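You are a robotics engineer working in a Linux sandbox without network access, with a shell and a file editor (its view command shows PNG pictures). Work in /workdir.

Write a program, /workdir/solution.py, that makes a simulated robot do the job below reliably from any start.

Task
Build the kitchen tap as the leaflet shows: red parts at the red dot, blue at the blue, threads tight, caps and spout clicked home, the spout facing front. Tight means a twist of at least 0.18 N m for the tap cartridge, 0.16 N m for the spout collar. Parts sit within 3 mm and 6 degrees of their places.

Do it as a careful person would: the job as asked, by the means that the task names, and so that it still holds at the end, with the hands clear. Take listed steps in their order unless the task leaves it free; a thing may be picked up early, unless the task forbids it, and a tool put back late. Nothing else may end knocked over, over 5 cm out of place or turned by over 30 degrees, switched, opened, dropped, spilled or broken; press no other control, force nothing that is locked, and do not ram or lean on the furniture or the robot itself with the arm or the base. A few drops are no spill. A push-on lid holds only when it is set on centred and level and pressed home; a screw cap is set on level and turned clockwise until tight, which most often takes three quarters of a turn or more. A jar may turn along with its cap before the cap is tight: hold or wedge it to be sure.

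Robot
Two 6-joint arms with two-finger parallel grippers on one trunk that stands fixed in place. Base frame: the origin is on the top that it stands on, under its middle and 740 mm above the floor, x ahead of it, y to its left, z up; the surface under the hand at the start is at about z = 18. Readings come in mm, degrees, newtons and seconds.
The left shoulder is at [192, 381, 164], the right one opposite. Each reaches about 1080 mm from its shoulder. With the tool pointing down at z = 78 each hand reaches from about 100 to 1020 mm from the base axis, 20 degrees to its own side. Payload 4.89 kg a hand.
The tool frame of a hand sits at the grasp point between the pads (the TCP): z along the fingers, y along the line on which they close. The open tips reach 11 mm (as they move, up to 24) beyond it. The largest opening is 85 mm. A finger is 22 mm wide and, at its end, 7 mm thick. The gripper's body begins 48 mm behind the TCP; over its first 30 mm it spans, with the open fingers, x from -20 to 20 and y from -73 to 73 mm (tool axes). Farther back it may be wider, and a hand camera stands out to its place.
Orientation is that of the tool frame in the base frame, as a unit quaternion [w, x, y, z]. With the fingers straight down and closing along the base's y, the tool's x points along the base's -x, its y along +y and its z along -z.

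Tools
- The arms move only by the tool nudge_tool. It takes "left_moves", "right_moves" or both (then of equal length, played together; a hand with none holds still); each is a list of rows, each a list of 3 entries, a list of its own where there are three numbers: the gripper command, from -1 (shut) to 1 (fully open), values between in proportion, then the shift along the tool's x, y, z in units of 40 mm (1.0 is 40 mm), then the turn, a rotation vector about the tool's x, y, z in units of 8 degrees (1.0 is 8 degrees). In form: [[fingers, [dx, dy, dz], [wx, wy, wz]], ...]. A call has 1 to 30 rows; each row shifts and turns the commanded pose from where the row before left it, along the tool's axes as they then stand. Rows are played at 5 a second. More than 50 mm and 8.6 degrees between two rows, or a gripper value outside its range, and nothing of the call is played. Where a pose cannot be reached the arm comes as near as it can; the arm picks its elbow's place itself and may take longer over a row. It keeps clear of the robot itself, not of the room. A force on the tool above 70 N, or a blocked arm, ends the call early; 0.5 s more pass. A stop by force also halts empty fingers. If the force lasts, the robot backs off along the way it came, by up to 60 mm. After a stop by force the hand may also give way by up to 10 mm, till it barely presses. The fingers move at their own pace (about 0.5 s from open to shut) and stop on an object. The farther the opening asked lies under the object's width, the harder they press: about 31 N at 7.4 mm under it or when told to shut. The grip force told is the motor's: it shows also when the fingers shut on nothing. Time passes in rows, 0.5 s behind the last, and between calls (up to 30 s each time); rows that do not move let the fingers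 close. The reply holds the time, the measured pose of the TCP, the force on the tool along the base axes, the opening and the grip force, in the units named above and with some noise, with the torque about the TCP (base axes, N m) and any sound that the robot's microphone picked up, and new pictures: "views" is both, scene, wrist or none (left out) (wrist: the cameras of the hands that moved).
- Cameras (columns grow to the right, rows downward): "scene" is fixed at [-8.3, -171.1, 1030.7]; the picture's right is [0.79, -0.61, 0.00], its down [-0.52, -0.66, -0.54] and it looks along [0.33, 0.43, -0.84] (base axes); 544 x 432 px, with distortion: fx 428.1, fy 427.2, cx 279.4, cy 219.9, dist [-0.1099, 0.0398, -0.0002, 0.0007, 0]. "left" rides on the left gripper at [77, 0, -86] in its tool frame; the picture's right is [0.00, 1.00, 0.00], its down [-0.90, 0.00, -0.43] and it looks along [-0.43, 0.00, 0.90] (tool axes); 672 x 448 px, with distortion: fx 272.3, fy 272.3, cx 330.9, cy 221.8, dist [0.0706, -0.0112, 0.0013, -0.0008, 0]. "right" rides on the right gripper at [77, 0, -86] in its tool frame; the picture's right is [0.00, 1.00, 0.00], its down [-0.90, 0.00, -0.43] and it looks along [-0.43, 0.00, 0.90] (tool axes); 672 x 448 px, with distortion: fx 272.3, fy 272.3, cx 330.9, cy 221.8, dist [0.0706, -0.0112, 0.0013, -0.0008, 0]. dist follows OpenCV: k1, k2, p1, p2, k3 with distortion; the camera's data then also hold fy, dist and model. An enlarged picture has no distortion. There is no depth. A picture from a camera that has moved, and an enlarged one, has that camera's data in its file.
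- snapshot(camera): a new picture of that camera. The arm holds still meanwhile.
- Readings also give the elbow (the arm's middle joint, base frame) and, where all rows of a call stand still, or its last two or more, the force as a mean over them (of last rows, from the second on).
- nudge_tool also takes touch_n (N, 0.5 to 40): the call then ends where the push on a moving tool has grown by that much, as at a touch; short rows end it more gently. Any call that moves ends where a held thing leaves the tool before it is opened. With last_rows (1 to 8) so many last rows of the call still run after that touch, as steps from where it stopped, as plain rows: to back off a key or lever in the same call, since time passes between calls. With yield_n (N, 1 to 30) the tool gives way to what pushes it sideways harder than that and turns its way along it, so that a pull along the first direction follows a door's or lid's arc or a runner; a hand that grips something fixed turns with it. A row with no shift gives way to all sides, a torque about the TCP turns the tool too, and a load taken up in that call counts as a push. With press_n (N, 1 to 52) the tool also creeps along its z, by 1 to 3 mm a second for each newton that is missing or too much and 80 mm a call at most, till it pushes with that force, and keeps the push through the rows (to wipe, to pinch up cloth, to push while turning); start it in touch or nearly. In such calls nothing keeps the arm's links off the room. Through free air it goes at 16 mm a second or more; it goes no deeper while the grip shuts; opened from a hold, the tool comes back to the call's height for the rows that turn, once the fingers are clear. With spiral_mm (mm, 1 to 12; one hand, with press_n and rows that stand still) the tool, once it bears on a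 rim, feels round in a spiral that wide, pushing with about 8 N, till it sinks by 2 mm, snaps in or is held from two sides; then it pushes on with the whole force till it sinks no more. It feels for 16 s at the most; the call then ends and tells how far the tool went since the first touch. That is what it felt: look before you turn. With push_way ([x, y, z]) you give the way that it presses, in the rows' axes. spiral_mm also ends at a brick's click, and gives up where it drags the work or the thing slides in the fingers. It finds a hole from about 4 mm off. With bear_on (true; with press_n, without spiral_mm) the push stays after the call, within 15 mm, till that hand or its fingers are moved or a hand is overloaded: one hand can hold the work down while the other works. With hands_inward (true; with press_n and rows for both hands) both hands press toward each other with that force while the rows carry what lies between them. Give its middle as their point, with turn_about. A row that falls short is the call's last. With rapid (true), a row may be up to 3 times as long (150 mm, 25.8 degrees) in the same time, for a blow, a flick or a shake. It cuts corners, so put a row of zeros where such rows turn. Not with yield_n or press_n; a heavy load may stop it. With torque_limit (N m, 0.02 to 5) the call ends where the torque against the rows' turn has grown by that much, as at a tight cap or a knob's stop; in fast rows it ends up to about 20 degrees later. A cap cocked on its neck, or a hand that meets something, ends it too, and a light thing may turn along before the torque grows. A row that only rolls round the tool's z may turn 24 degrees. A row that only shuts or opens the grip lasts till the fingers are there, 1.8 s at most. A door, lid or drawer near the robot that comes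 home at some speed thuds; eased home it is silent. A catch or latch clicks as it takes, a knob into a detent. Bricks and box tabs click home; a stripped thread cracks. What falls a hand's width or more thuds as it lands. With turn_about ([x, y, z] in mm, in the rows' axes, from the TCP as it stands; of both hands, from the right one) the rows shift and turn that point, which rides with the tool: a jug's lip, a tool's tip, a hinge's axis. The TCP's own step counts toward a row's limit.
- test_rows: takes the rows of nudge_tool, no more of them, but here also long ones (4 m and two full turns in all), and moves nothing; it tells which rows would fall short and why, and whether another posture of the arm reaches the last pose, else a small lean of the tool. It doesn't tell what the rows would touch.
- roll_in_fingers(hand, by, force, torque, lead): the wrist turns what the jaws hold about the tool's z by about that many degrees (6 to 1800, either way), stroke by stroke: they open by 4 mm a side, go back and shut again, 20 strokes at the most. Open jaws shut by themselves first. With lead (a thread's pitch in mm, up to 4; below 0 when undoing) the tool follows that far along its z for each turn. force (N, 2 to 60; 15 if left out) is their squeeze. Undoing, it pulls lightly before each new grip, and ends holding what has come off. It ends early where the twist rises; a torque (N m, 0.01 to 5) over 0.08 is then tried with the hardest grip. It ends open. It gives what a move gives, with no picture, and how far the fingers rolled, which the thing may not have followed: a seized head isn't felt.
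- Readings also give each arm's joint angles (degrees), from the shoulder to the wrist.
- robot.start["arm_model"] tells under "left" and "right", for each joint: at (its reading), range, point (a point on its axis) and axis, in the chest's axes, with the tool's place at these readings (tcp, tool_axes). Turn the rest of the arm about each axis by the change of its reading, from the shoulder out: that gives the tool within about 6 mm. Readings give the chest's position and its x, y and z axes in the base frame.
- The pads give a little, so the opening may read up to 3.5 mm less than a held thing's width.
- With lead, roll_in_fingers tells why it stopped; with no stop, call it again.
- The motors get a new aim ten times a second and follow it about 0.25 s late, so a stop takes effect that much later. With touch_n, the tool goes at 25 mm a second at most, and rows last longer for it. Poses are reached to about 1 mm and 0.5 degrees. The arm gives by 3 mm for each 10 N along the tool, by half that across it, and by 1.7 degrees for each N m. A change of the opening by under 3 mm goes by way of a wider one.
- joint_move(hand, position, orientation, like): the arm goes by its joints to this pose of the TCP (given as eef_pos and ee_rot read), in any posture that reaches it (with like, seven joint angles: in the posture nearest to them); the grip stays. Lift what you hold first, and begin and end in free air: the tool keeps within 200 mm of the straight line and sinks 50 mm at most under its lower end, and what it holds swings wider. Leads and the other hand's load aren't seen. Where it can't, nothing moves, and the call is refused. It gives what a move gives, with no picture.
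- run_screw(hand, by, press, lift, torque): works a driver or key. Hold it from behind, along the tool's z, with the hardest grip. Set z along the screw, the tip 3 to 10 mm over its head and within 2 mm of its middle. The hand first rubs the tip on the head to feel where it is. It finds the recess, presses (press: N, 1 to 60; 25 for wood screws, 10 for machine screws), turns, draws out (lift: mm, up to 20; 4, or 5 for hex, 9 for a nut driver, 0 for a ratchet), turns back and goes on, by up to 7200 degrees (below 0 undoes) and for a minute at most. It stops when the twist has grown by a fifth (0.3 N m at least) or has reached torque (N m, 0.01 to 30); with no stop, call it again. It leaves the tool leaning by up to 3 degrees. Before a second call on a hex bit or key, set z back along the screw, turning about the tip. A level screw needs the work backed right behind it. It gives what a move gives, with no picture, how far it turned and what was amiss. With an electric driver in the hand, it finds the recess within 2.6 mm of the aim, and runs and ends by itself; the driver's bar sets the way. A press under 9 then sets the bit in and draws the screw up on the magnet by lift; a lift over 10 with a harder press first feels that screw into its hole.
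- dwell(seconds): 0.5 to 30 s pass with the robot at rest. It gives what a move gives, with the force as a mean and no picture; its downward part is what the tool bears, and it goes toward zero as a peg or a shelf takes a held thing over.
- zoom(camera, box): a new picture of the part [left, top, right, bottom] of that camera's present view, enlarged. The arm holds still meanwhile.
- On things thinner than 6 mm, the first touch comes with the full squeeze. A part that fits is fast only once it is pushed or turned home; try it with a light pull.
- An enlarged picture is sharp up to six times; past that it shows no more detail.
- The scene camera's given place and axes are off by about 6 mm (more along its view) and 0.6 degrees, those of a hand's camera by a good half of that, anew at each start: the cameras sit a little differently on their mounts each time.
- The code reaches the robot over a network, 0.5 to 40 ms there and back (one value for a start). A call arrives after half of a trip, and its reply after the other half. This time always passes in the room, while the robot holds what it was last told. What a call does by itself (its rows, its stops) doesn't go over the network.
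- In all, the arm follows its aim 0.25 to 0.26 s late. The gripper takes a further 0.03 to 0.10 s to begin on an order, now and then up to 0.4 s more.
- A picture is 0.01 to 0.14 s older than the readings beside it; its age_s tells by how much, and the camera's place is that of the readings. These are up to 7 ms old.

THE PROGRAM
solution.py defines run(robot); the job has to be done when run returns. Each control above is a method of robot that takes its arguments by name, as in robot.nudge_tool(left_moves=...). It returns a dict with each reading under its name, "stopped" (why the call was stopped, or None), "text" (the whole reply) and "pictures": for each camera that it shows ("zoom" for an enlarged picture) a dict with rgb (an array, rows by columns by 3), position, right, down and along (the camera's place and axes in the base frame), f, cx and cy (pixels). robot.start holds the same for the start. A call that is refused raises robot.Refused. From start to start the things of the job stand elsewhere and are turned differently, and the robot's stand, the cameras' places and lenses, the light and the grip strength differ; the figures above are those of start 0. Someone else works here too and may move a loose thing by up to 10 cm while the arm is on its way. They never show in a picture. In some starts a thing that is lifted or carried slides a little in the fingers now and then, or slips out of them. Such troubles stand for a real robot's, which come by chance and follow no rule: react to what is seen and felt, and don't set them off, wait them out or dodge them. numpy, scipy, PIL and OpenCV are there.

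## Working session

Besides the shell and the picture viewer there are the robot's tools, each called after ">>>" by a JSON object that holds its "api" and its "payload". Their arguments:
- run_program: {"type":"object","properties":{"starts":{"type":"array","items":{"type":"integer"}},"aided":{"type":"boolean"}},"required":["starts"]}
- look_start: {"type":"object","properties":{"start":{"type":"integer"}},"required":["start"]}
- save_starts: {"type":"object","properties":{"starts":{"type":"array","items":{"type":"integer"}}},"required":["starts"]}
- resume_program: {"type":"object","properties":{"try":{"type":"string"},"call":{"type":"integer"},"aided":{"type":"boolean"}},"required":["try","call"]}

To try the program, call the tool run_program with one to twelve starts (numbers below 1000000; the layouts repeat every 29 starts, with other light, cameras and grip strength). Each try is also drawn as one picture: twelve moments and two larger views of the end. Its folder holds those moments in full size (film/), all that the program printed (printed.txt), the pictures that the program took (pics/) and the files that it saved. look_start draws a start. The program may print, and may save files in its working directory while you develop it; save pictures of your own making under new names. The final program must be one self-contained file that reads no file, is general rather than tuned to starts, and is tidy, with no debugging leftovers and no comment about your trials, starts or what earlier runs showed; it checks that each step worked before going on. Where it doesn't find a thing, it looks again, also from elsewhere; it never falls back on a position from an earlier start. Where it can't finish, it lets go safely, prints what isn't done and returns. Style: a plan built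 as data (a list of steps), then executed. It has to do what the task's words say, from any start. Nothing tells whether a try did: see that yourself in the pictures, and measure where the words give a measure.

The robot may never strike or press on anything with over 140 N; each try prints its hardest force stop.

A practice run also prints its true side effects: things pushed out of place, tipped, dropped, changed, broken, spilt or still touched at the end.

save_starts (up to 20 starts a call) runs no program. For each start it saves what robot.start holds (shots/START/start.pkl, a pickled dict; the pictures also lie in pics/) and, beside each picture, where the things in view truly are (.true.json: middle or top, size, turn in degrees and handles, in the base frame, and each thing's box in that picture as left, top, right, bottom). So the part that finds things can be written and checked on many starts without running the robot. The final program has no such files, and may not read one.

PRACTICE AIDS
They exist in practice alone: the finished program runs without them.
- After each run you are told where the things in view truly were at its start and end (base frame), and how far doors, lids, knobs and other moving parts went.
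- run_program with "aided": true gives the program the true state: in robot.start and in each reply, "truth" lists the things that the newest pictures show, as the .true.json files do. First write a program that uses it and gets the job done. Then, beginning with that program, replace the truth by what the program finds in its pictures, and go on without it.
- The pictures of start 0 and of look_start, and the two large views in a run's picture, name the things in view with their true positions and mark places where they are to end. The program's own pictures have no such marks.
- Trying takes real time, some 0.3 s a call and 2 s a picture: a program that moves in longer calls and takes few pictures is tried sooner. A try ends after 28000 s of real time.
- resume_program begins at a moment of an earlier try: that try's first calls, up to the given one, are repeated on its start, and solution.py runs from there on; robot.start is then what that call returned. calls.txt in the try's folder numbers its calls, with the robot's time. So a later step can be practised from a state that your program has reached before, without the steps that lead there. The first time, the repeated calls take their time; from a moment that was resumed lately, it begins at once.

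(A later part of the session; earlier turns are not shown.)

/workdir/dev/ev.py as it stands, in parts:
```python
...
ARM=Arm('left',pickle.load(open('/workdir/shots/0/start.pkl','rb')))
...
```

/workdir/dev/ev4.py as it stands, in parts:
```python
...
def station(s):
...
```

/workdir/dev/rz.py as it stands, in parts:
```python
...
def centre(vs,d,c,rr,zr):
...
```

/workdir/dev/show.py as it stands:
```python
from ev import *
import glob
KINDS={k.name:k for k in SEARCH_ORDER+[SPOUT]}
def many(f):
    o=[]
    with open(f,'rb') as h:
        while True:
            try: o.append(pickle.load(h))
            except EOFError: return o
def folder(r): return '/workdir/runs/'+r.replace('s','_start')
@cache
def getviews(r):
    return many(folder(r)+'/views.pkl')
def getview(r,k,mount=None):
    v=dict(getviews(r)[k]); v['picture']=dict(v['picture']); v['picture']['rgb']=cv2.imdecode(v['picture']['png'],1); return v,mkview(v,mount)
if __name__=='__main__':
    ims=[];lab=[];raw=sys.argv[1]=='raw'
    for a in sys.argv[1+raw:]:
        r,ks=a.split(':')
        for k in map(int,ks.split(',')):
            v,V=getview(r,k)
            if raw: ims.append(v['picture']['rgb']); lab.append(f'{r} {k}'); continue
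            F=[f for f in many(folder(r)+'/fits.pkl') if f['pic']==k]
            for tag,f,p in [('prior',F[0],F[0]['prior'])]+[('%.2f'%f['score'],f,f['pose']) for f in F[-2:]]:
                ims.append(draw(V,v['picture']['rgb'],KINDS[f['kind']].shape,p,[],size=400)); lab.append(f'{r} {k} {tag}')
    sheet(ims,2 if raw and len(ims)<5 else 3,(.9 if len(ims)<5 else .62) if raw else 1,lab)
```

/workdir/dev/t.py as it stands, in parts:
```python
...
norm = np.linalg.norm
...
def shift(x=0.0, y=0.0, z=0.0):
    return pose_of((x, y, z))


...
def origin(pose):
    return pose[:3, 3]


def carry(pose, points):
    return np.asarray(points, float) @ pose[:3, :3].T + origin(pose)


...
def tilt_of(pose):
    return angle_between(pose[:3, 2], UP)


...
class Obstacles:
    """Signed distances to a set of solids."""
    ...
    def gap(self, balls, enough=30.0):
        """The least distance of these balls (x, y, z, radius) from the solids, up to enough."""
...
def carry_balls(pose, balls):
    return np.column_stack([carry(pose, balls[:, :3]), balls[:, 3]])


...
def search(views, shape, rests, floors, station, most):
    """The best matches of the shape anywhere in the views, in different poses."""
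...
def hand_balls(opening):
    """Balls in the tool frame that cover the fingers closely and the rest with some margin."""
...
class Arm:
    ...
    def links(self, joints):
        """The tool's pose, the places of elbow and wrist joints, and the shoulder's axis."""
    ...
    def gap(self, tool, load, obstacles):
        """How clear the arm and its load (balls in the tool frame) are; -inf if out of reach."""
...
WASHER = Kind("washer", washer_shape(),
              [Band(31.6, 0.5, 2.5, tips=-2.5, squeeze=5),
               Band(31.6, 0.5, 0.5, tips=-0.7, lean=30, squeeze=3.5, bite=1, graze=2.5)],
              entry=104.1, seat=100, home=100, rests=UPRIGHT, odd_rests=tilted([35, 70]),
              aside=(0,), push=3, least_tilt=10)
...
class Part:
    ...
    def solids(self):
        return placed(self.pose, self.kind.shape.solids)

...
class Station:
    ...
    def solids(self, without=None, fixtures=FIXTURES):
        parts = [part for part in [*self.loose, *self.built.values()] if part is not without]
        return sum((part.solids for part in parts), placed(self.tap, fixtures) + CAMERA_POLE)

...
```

View /workdir/runs/023_start11/film.png

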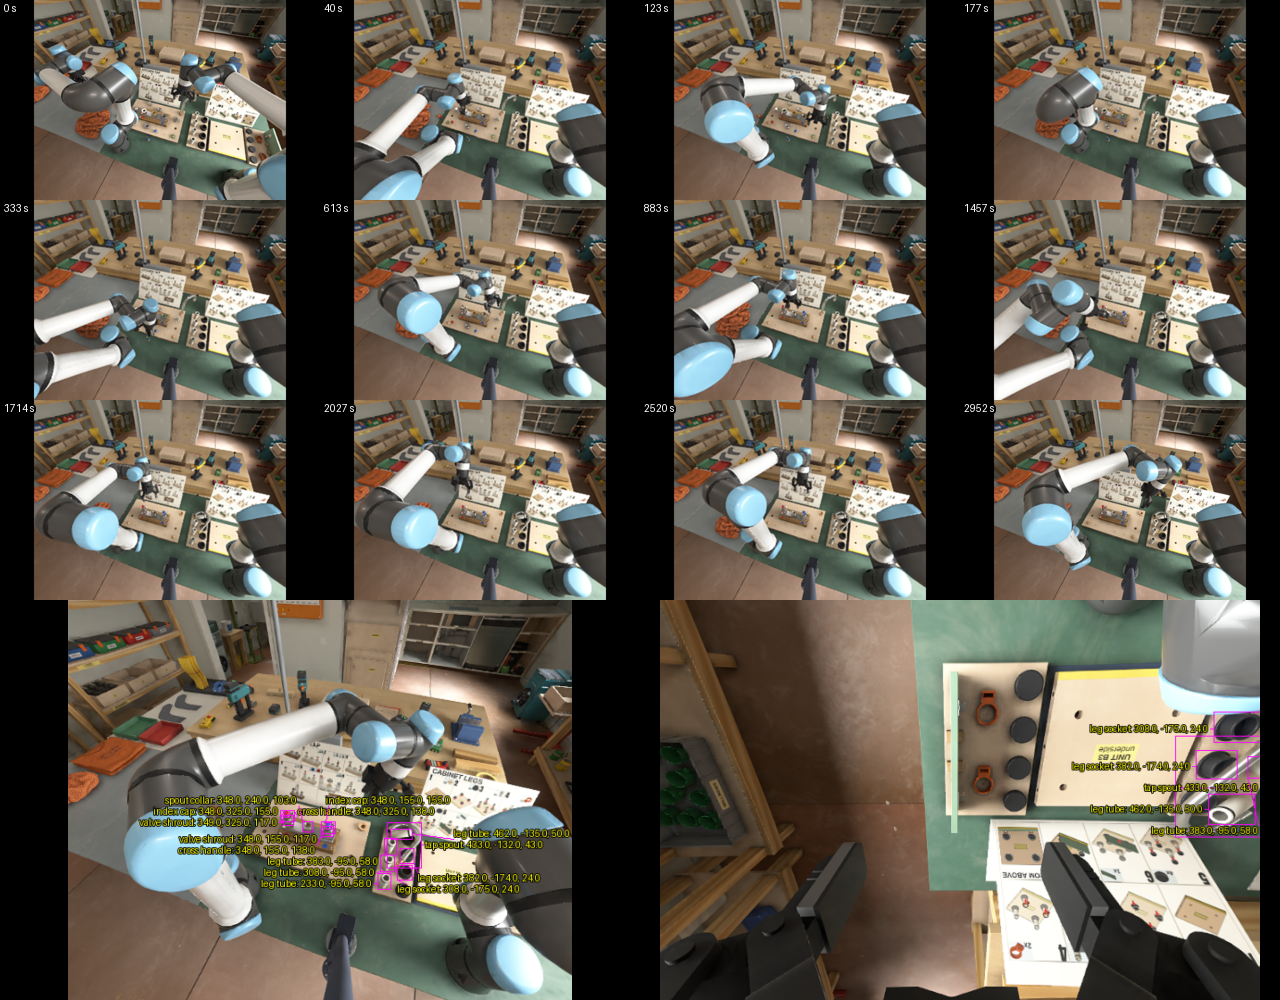

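```bash
cd /workdir/dev; cat ih.py; echo ----; cat ih3.py | head -30; OMP_NUM_THREADS=1 python3 - <<'E'
from show import *
v,V=getview('023s9',14)
print([t for t in v['truth'] if 'washer' in t['name']][:2] if isinstance(v['truth'],list) else v['truth'].keys())
for f in many(folder('023s9')+'/fits.pkl'):
    if f['pic']==14: print(round(f['score'],2),carry(f['prior'],WASHER.shape.middle),carry(f['pose'],WASHER.shape.middle),tilt_of(f['pose']).round(1))
print(V.eye)
E
```

```text
from show import *
import re,collections
out=collections.defaultdict(list)
for d in sorted(glob.glob(f'/workdir/runs/{sys.argv[1]}_*')):
    r=d.split('/')[-1].replace('_start','s'); F=many(d+'/fits.pkl'); V=getviews(r); lastp=-9
    for l in open(d+'/log.txt'):
        m=re.match(r'\d+ \d+ p(\d+) in hand',l)
        if not m: continue
        k=int(m[1]); again=k==lastp+1; lastp=k
        if again: continue
        f=[x for x in F if x['pic']==k]; kind=KINDS[f[0]['kind']]; v=V[k]; nm=kind.name.split()[-1]
        mid=kind.shape.middle if nm!='spout' else np.array([59.5,0,83.])
        c=carry(f[0]['prior'],mid); T=[t for t in v['truth'] if t['name'].endswith(nm)]
        if not T: continue
        t=min(T,key=lambda t:norm(c-t['centre'])); R=v['tool'][:3,:3]
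        e=lambda p:(carry(p,mid)-t['centre'])@R
        b=max(f,key=lambda x:x['score']); beta=180-tilt_of(inverse(v['tool'])@f[0]['prior'])
        out[nm+('L' if beta>50 else '')].append((r,k,e(f[0]['prior']),e(f[0]['pose']),e(b['pose']),t['tilt'],tilt_of(f[0]['prior'])))
    getviews.cache_clear()
for k,v in out.items():
    P,Q=np.array([x[2] for x in v]),np.array([x[3] for x in v])
    print(k,len(v),'prior',P.mean(0),P.std(0),'firm',Q.mean(0),Q.std(0),'tilt',[x[5] for x in v if x[5]>2])
    for x in v:
        if max(norm(x[2]),norm(x[4]))>1.9: print('    ',x[0],x[1],x[2].round(1),x[3].round(1),x[4].round(1),x[5])
----
import pickle,numpy as np
np.set_printoptions(precision=2,suppress=True,linewidth=200)
A,B=(pickle.load(open(f'ih{k}.pkl','rb')) for k in (0,1))
for k in sorted({*A,*B}):
    v=np.array(A[k]+B[k]); print(k,len(v),'gain max',(v[:,0,5]-v[:,0,4]).max().round(2),'slid x',v[:,0,6].min().round(1),v[:,0,6].max().round(1))
    for j,n in enumerate(['none','z','x','rot']): print('   ',n,v[:,j,:4].mean(0).round(1),'max',abs(v[:,j,:4]).max(0).round(1),v[:,j,4:6].mean(0))
[{'name': 'fibre washer', 'centre': [348.0, 325.0, 127.0], 'size': [32.0, 30.0, 3.0], 'yaw': 87.0, 'tilt': 3, 'foot_top_z': [124.0, 129.0]}, {'name': 'fibre washer', 'centre': [233.0, 45.0, 37.0], 'size': [32.0, 30.0, 3.0], 'yaw': -90.0, 'tilt': 0, 'foot_top_z': [35.0, 38.0]}]
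0.79 [347.99 325.3  130.2 ] [346.08 324.89 128.91] 4.3
0.83 [346.08 324.89 128.91] [348.71 325.61 126.27] 2.6
0.82 [348.71 325.61 126.27] [348.85 325.72 126.13] 2.3
0.82 [348.71 325.61 126.27] [348.95 325.71 126.04] 2.4
0.83 [348.71 325.61 126.27] [348.74 325.61 126.26] 2.5
[257.68 304.42 214.54]
```

```bash
cd /workdir/runs; grep -H -A1 "in hand" 023_start*/log.txt | grep -v "^--" | paste - - | python3 -c "
import sys,re
for l in sys.stdin:
    m=re.search(r'(023_start\d+).* (p\d+) in hand (.*?) ([\d.]+) (\[.*?\]) (\[.*?\]).*loose ([\d.]+) (\[.*?\]) (\[.*?\])',l)
    a,b,c,d=map(eval,(m[5],m[6],m[8],m[9]))
    if max(map(abs,a))>.8 or max(map(abs,b))>1.5 or float(m[7])>float(m[4])+.06 or abs(c[0])>1.2: print(*m.groups())
"
```

```text
023_start11 p54 red cap 0.92 [0.46,-0.32,0.6] [-1.15,1.71,0.2] 0.93 [0.59,-0.35,1.12] [-1.92,1.22,-0.15]
023_start11 p60 blue cap 0.91 [0.5,-0.12,0.14] [0.39,-2.91,0.64] 0.92 [0.73,0.03,0.92] [1.06,-3.15,1.15]
023_start13 p65 blue cap 0.69 [-0.64,0.08,0.23] [-0.24,10.46,-0.21] 0.77 [2.0,-0.08,-9.98] [0.08,-2.91,-0.09]
023_start13 p66 blue cap 0.81 [-0.41,-0.04,0.24] [0.03,7.39,-0.52] 0.92 [-1.09,-0.02,-4.96] [1.51,12.02,-0.23]
023_start13 p82 spout 0.68 [-1.33,0.05,-1.02] [-0.06,-0.19,0.08] 0.70 [-0.62,-0.07,2.2] [-0.19,-0.15,0.27]
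023_start15 p69 spout 0.70 [-0.96,-0.15,-0.77] [-0.29,-0.49,0.29] 0.72 [3.07,-0.03,3.45] [-0.23,-0.92,0.19]
023_start19 p65 red cap 0.97 [0.07,-0.39,-0.14] [-0.04,-1.52,-0.17] 0.97 [0.39,-0.39,-2.84] [-0.11,-2.15,-0.1]
023_start19 p80 spout 0.69 [1.18,-0.15,1.08] [-0.06,1.24,0.03] 0.69 [1.87,-0.18,2.16] [-0.03,1.9,-0.04]
023_start20 p34 blue cartridge 0.58 [0.31,-0.04,0.6] [0.18,2.51,0.1] 0.75 [0.31,0.03,1.67] [0.04,5.75,0.1]
023_start20 p88 spout 0.71 [-1.08,-0.01,-0.94] [-0.04,-0.37,0.07] 0.74 [-1.44,0.05,0.12] [0.04,-0.08,-0.0]
023_start23 p39 shroud 0.85 [0.21,0.02,0.2] [0.05,-1.57,-0.35] 0.86 [0.01,0.03,-0.88] [-0.24,-2.85,-0.47]
023_start23 p49 handle 0.81 [0.84,0.03,0.72] [-0.28,-0.14,0.24] 0.83 [1.05,0.08,1.43] [-0.64,-0.64,0.35]
023_start23 p69 spout 0.69 [-1.67,0.13,-1.44] [-0.2,-0.84,0.25] 0.70 [4.96,0.09,7.49] [-0.44,-1.46,0.53]
023_start23 p70 spout 0.67 [0.01,0.0,0.01] [-0.01,-0.01,-0.01] 0.67 [2.26,0.02,0.47] [0.06,-1.15,-0.07]
023_start4 p70 spout 0.73 [-1.2,0.08,-0.95] [-0.22,-0.03,0.27] 0.75 [-2.09,0.08,0.26] [-0.24,0.64,0.3]
023_start5 p70 spout 0.62 [2.94,-0.14,2.44] [-0.27,2.36,0.31] 0.67 [2.7,0.03,3.1] [0.04,4.11,-0.1]
023_start7 p54 red cap 0.92 [-1.03,0.11,-3.04] [0.34,-18.26,-0.51] 0.95 [-0.87,0.08,-0.43] [0.74,-20.82,-0.2]
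023_start7 p70 spout 0.76 [-1.55,0.03,-1.18] [-0.2,-0.33,0.26] 0.78 [-2.37,0.11,0.77] [-0.17,0.14,0.24]
023_start9 p14 washer 0.79 [2.21,0.09,0.74] [-0.02,4.3,-0.26] 0.83 [2.46,0.12,3.57] [0.12,2.44,-0.05]
```

```bash
cd /workdir/dev; OMP_NUM_THREADS=1 python3 ih.py 023; OMP_NUM_THREADS=1 python3 ih.py 017 | cut -c1-150; cd ../runs; grep -H -B3 -E "spiral|harder" 023_start*/log.txt | grep -v loose | cut -c1-150 | head -40
```

```text
washer 23 prior [ 0.03  0.11 -0.03] [0.43 0.32 0.77] firm [ 0.07  0.01 -0.03] [0.53 0.35 0.63] tilt [3]
     023s9 14 [-0.9  0.3 -3.1] [ 1.3  0.4 -2.3] [-0.7  0.4  0.9] 3
cartridgeL 5 prior [ 1.    0.01 -0.25] [0.6  0.18 0.83] firm [ 1.02 -0.09 -0.13] [0.51 0.21 0.7 ] tilt [76, 6]
     023s11 24 [ 1.1  0.1 -0. ] [ 1.5 -0.1  0.4] [-0.9 -0.   2.9] 0
     023s19 24 [ 1.9  0.  -0.7] [ 1.6 -0.2 -0.9] [ 0.1 -0.3  0.6] 1
cartridge 18 prior [ 0.06 -0.09 -0.2 ] [0.37 0.4  0.33] firm [-0.03 -0.18 -0.25] [0.37 0.36 0.34] tilt []
     023s11 29 [ 0.3 -0.3  0. ] [ 0.3 -0.2  0.1] [-0.9 -0.3  2. ] 0
     023s13 24 [-0.2 -0.6 -0.1] [-0.2 -0.7 -0.1] [-1.4 -0.7  1.9] 0
shroud 20 prior [-0.08  0.1   0.12] [0.31 0.26 0.38] firm [-0.03  0.04  0.14] [0.33 0.29 0.37] tilt []
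     023s15 39 [-0.3  0.4  0. ] [-0.5  0.4 -0.1] [ 1.2  0.1 -2.8] 0
handle 20 prior [ 0.07 -0.05 -0.09] [0.42 0.38 0.29] firm [ 0.1  -0.13 -0.05] [0.37 0.42 0.31] tilt []
cap 20 prior [0.02 0.16 0.38] [0.7  0.32 1.21] firm [0.02 0.09 0.3 ] [0.87 0.33 1.01] tilt [3, 4, 22, 3, 4, 20]
     023s13 65 [-2.5  0.2  4.2] [-3.1  0.3  4.4] [ 4.9  0.1 -3. ] 22
     023s19 65 [-0.6  0.4  0.8] [-0.5  0.   0.6] [ 1.4  0.1 -1.5] 1
     023s7 54 [0.1 0.2 3.3] [-0.9  0.3  0.3] [-0.7  0.3 -0.2] 20
collar 11 prior [-0.16  0.11 -0.03] [0.36 0.29 0.54] firm [-0.05  0.05  0.06] [0.41 0.31 0.49] tilt [3]
spout 9 prior [ 1.   -0.46 -0.4 ] [2.19 0.5  2.13] firm [ 0.53 -0.47 -0.75] [0.89 0.43 0.97] tilt [5]
     023s13 82 [ 2.3 -0.8  0.8] [ 1.  -0.7 -0.2] [ 0.3 -0.9  2. ] 0
     023s14 69 [ 2.1 -0.6  0.4] [ 1.6 -0.5  0. ] [ 0.9 -0.6  1.7] 0
     023s15 69 [ 2.3 -0.   0.1] [ 1.4 -0.2 -0.6] [ 1.6 -0.   3.9] 0
     023s19 80 [-1.7  0.  -2.6] [-0.5 -0.1 -1.6] [ 0.5 -0.1  2. ] 2
     023s20 88 [2.  0.3 0.9] [ 0.9  0.3 -0. ] [0.7 0.3 0. ] 0
     023s23 69 [ 2.8 -1.2  1.4] [ 1.2 -1.1 -0. ] [ 0.4 -1.2  9. ] 0
     023s4 70 [ 1.7 -1.1  0.5] [ 0.5 -1.1 -0.4] [ 0.5 -1.1  0. ] 0
     023s5 70 [-4.1 -0.4 -5.6] [-1.2 -0.5 -3.1] [ 0.4 -0.3  2.2] 5
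washer 24 prior [ 0.04 -0.11  0.18] [0.27 0.28 0.46] firm [-0.02 -0.21  0.15] [0.3  0.34 0.39] tilt [4]
cartridgeL 9 prior [ 0.37 -0.04 -0.42] [0.53 0.32 0.51] firm [ 0.74 -0.14 -0.02] [0.6  0.38 0.5 ] tilt [4, 76, 3]
     017s10 32 [-0.4 -0.1 -1. ] [ 0.4 -0.2 -0.4] [-3.1 -0.4  3.1] 4
     017s2 28 [ 1.2  0.1 -1. ] [ 1.3 -0.1 -0.8] [-1.2 -0.1  1.7] 1
     017s22 24 [ 0.8 -0.4 -0.8] [ 1.9 -0.6  0.2] [-0.9 -0.5  2.9] 3
     017s28 29 [ 0.5  0.4 -0.1] [0.3 0.4 0.1] [-0.7  0.3  1.9] 1
cartridge 18 prior [-0.29  0.02 -0.09] [0.41 0.32 0.29] firm [-0.13 -0.02  0.07] [0.32 0.48 0.33] tilt []
shroud 22 prior [-0.29 -0.03  0.21] [0.36 0.35 0.32] firm [-0.29 -0.09  0.2 ] [0.33 0.38 0.37] tilt []
handle 22 prior [-0.58 -0.03 -0.03] [1.03 0.21 0.5 ] firm [-0.3  -0.1   0.19] [0.53 0.21 0.57] tilt [5]
     017s10 53 [-1.2  0.1 -1.7] [-0.3 -0.2 -0.9] [-0.9 -0.2 -0.1] 1
     017s17 52 [-1.8 -0.3 -0.5] [-0.7  0.   0.4] [-0.5 -0.   0.1] 1
     017s2 54 [-3.3  0.   0.2] [-1.4 -0.   1.5] [-0.7 -0.1  0.6] 5
     017s8 52 [-3.2  0.3  0.4] [-1.5  0.4  1.6] [-0.8  0.4  0.5] 2
cap 22 prior [ 0.08 -0.01 -0.05] [0.51 0.34 0.49] firm [ 0.09 -0.09 -0.03] [0.44 0.41 0.45] tilt [3, 3, 10, 3]
collar 10 prior [-0.02  0.03 -0.03] [0.35 0.28 0.26] firm [-0.06 -0.06 -0.04] [0.3  0.28 0.22] tilt []
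spout 10 prior [ 1.31 -0.35 -0.17] [1.25 0.39 1.32] firm [ 0.81 -0.33 -0.55] [0.51 0.35 0.67] tilt [4]
     017s1 80 [ 0.4 -0.5 -1. ] [ 0.5 -0.6 -0.9] [ 0.2 -0.4  5.5] 1
     017s10 86 [-0.3 -0.4 -2.2] [ 0.2 -0.7 -1.7] [ 0.1 -0.7 -1. ] 2
     017s17 77 [ 2.7 -1.3  1.1] [ 1.6 -0.8  0.2] [ 1.1 -0.9  3.1] 1
     017s2 74 [ 2.6 -0.   0.8] [ 1.1  0.1 -0.3] [ 0.4 -0.   1.9] 0
     017s28 73 [-1.3 -0.  -2.8] [ 0.3  0.3 -1.5] [1.6 0.1 5.5] 4
     017s3 72 [ 2.1 -0.7  0.6] [ 1.6 -0.8  0.2] [ 1.6 -0.8  0.2] 0
```

```bash
cd /workdir/dev
cat ih2.py; grep -B1 -m1 barred ../runs/023_start13/log.txt | cut -c1-100; grep -c barred ../runs/023_start*/log.txt | tr '\n' ' '; grep -E "^(48|49|50|51|52|53) " ../runs/023_start14/trace.txt | cut -c1-190; grep -E "TROUBLE|short" ../runs/023_start13/log.txt | cut -c1-150
```

```text
from show import *
import re,collections,t as T
out=collections.defaultdict(list)
class H: pass
for d in sorted(glob.glob(f'/workdir/runs/{sys.argv[1]}_*'))[int(sys.argv[2])::2]:
    r=d.split('/')[-1].replace('_start','s'); F=many(d+'/fits.pkl'); V=getviews(r); lastp=-9
    for l in open(d+'/log.txt'):
        m=re.match(r'\d+ \d+ p(\d+) in hand',l)
        if not m: continue
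        k=int(m[1]); again=k==lastp+1; lastp=k
        if again: continue
        f=[x for x in F if x['pic']==k]; kind=KINDS[f[0]['kind']]; v,view=getview(r,k); nm=kind.name.split()[-1]
        mid=kind.shape.middle if nm!='spout' else np.array([59.5,0,83.])
        c=carry(f[0]['prior'],mid); TT=[t for t in v['truth'] if t['name'].endswith(nm)]
        if not TT: continue
        t=min(TT,key=lambda t:norm(c-t['centre'])); R=v['tool'][:3,:3]
        e=lambda p:(carry(p,mid)-t['centre'])@R
        beta=180-tilt_of(inverse(v['tool'])@f[0]['prior']); res=[]
        for pert in (np.eye(4),shift(z=-5),shift(x=4),shift(z=18)@turn(y=8)@shift(z=-18)):
            B=Builder.__new__(Builder); B.hand=h=H(); h.pose=v['tool']; h.width=v['w']; h.gripping=True; h.look=lambda p:view; N=[]; T.note=lambda *a:N.append(a)
            B.held=Load(kind,pert@inverse(v['tool'])@f[0]['prior'],None)
            try: B.check_hold()
            except Trouble: print('TROUBLE',r,k)
            res.append(np.r_[e(B.carried().pose),tilt_of(B.carried().pose),N[0][2],N[1][1],N[1][2]])
        out[nm+('L' if beta>50 else '')].append(res)
    getviews.cache_clear()
pickle.dump(out,open(f'ih{sys.argv[2]}.pkl','wb'))
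141 335 p28 closed 7.90 8 [-0.12,0.18,-0.21] [0.5,-0.3,0.6] 37.8
142 336 p28 barred
../runs/023_start11/log.txt:0 ../runs/023_start13/log.txt:47 ../runs/023_start14/log.txt:12 ../runs/023_start15/log.txt:0 ../runs/023_start19/log.txt:0 ../runs/023_start20/log.txt:0 ../runs/023_start23/log.txt:0 ../runs/023_start4/log.txt:0 ../runs/023_start5/log.txt:0 ../runs/023_start6/log.txt:0 ../runs/023_start7/log.txt:0 ../runs/023_start9/log.txt:0 48 92.7 nudge_tool {'left_moves': 1} [231.4,433.9,58.7] [0.5,0.5,1.0] [0.03,-0.03,-0.02] 31.6 15.9 [-46.8,-36.7,0.0,155.3,104.3,94.4,163.6] []
49 94.2 nudge_tool {'left_moves': 4, 'touch_n': 20} [231.1,433.5,76.3] [-0.9,0.0,-0.1] [-0.01,0.0,0.0] 31.6 16.4 [-46.8,-39.2,0.0,153.1,99.5,94.4,163.6] []
50 98.1 dwell {'seconds': 1} [231.1,433.5,76.2] [0.6,0.8,0.3] [-0.01,0.01,0.01] 31.6 16.2 [-46.8,-39.2,0.0,153.1,99.6,94.4,163.6] []
51 102.1 nudge_tool {'left_moves': 15, 'touch_n': 20} [230.8,433.7,156.0] [0.1,0.5,-0.9] [0.01,0.02,0.02] 31.6 16.0 [-46.8,-44.7,0.0,142.3,83.3,94.5,163.6] []
52 102.1 test_rows {'left_moves': 29}       ['every row is in reach']
53 108.9 nudge_tool {'left_moves': 30} [306.8,383.2,382.0] [0.0,0.0,-0.3] [0.04,0.0,-0.06] 31.6 15.8 [-32.6,-36.6,0.0,107.7,64.3,82.9,10.5] []
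142 336 p28 TROUBLE it cannot be brought to its place
147 347 p29 TROUBLE it cannot be brought to its place
394 815 p71 TROUBLE it cannot be brought to its place
396 821 p71 TROUBLE it cannot be brought to its place
```

```bash
cd /workdir/dev; grep -E "^(142|143|144|145|146|147|148|149|150|151|394|395|396|397|398|399|400) " ../runs/023_start13/trace.txt | cut -c1-170; grep -E "^14[3-9] " ../runs/023_start13/log.txt | uniq -c | cut -c1-150; OMP_NUM_THREADS=1 python3 - <<'E'
from ev4 import *
for s,q,w,kind,port,beta in ((14,[-46.8,-39.2,153.1,99.5,94.4,163.6],32,WASHER,'red',15),):
    st=station(s); start=ARM.links(np.array(q))[0]; st.loose=[p for p in st.loose if norm((p.middle-origin(start))[:2])>20]
    ob=Obstacles(st.solids()); load=hand_balls(w)
    print([round(ARM.gap(shift(z=u)@start,load,ob),1) for u in range(0,380,20)])
    print([round(ob.gap(carry_balls(shift(z=u)@start,load)),1) for u in range(0,380,20)])
E
```

```text
142 336.0 nudge_tool {'left_moves': 4, 'touch_n': 20} [183.1,524.4,90.0] [-0.3,0.3,-1.1] [0.0,-0.02,-0.01] 7.9 38.0 [-66.0,-37.0,0.0,151.7,101.7,105.4,-49.4] []
143 338.8 dwell {'seconds': 1} [183.0,524.4,89.9] [-0.1,0.4,-0.4] [0.0,-0.02,0.02] 7.9 37.9 [-66.0,-37.0,0.0,151.7,101.7,105.4,-49.4] []
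144 342.7 nudge_tool {'left_moves': 15, 'touch_n': 20} [181.5,523.1,168.9] [-0.8,0.6,-1.2] [0.01,0.02,0.01] 7.9 38.0 [-66.2,-43.0,0.0,141.2,85.3,105.4,-49.6] []
145 342.7 test_rows {'left_moves': 14}       ['every row is in reach']
146 346.6 nudge_tool {'left_moves': 13} [349.6,644.4,117.3] [1.2,0.3,-0.9] [0.0,0.02,0.02] 7.9 38.0 [-59.5,-0.3,0.0,122.7,102.4,89.6,0.6] []
147 346.6 zoom {}       
148 348.6 dwell {'seconds': 1} [349.6,644.4,117.3] [0.1,0.7,-0.2] [0.01,0.03,0.02] 7.9 37.6 [-59.5,-0.3,0.0,122.7,102.4,89.7,0.6] []
149 352.5 nudge_tool {'left_moves': 15, 'touch_n': 20} [350.7,644.8,197.9] [0.8,-0.5,-0.4] [-0.01,0.02,0.01] 7.9 37.3 [-59.4,-5.5,0.0,114.4,89.0,89.6,0.7] []
150 352.5 test_rows {'left_moves': 9}       ['every row is in reach']
151 354.6 nudge_tool {'left_moves': 8} [354.5,643.0,120.3] [-0.9,-0.5,-0.7] [0.0,-0.02,0.03] 7.9 37.6 [-58.4,0.2,0.0,121.6,101.5,90.0,1.3] []
394 814.9 nudge_tool {'left_moves': 4, 'touch_n': 20} [245.7,497.2,75.1] [0.3,0.9,0.2] [0.01,0.02,-0.03] 41.9 37.3 [-54.9,-34.6,0.0,153.1,110.7,96.3,-39.6] []
395 817.3 dwell {'seconds': 1} [245.7,497.2,75.1] [-0.7,-0.2,-0.6] [0.05,0.0,0.0] 41.9 37.1 [-54.9,-34.6,0.0,153.1,110.7,96.3,-39.6] []
396 821.2 nudge_tool {'left_moves': 15, 'touch_n': 20} [245.8,497.2,156.6] [0.1,-0.1,-0.1] [-0.02,-0.01,-0.02] 41.9 37.4 [-54.9,-41.6,0.0,142.4,93.1,96.3,-39.6] []
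397 823.3 dwell {'seconds': 1} [245.8,497.2,156.6] [-1.0,-0.2,-1.1] [0.01,0.03,-0.01] 41.9 36.9 [-54.9,-41.6,0.0,142.4,93.1,96.3,-39.6] []
398 827.3 nudge_tool {'left_moves': 15, 'touch_n': 20} [245.1,497.9,234.9] [0.4,0.2,-0.5] [0.0,0.0,-0.01] 41.9 36.8 [-55.1,-42.8,0.0,131.2,80.7,96.3,-39.9] []
399 827.3 test_rows {'left_moves': 24}       ['every row is in reach']
400 832.5 nudge_tool {'left_moves': 23} [347.6,642.2,74.9] [-0.5,-0.1,-0.2] [0.05,0.0,0.02] 41.9 37.2 [-57.7,-1.5,0.0,132.7,121.6,92.3,-12.2] []
     11 144 343 p28 barred
      1 147 347 p29 in hand blue cartridge 0.78 [-0.12,0.05,-0.05] [0.4,-0.65,-0.42]
      1 147 347 p29   loose 0.78 [0.05,0.12,-0.02] [0.4,-0.65,-0.42]
      1 147 347 p29 TROUBLE it cannot be brought to its place
      1 147 347 p29 == fit the blue cartridge at the blue port
[13.0, 13.0, np.float64(9.3), np.float64(6.7), np.float64(5.0), np.float64(4.1), np.float64(3.7), np.float64(3.8), np.float64(4.2), np.float64(4.9), np.float64(5.9), np.float64(7.3), np.float64(9.1), np.float64(11.3), 13.0, 13.0, 13.0, 13.0, 13.0]
[np.float64(14.0), 30.0, 30.0, 30.0, 30.0, 30.0, 30.0, 30.0, 30.0, 30.0, 30.0, 30.0, 30.0, 30.0, 30.0, 30.0, 30.0, 30.0, 30.0]
```

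```bash
cd /workdir/dev; OMP_NUM_THREADS=1 python3 show.py raw 023s11:72,73 023s6:35,36
```

```text
(no output)
```

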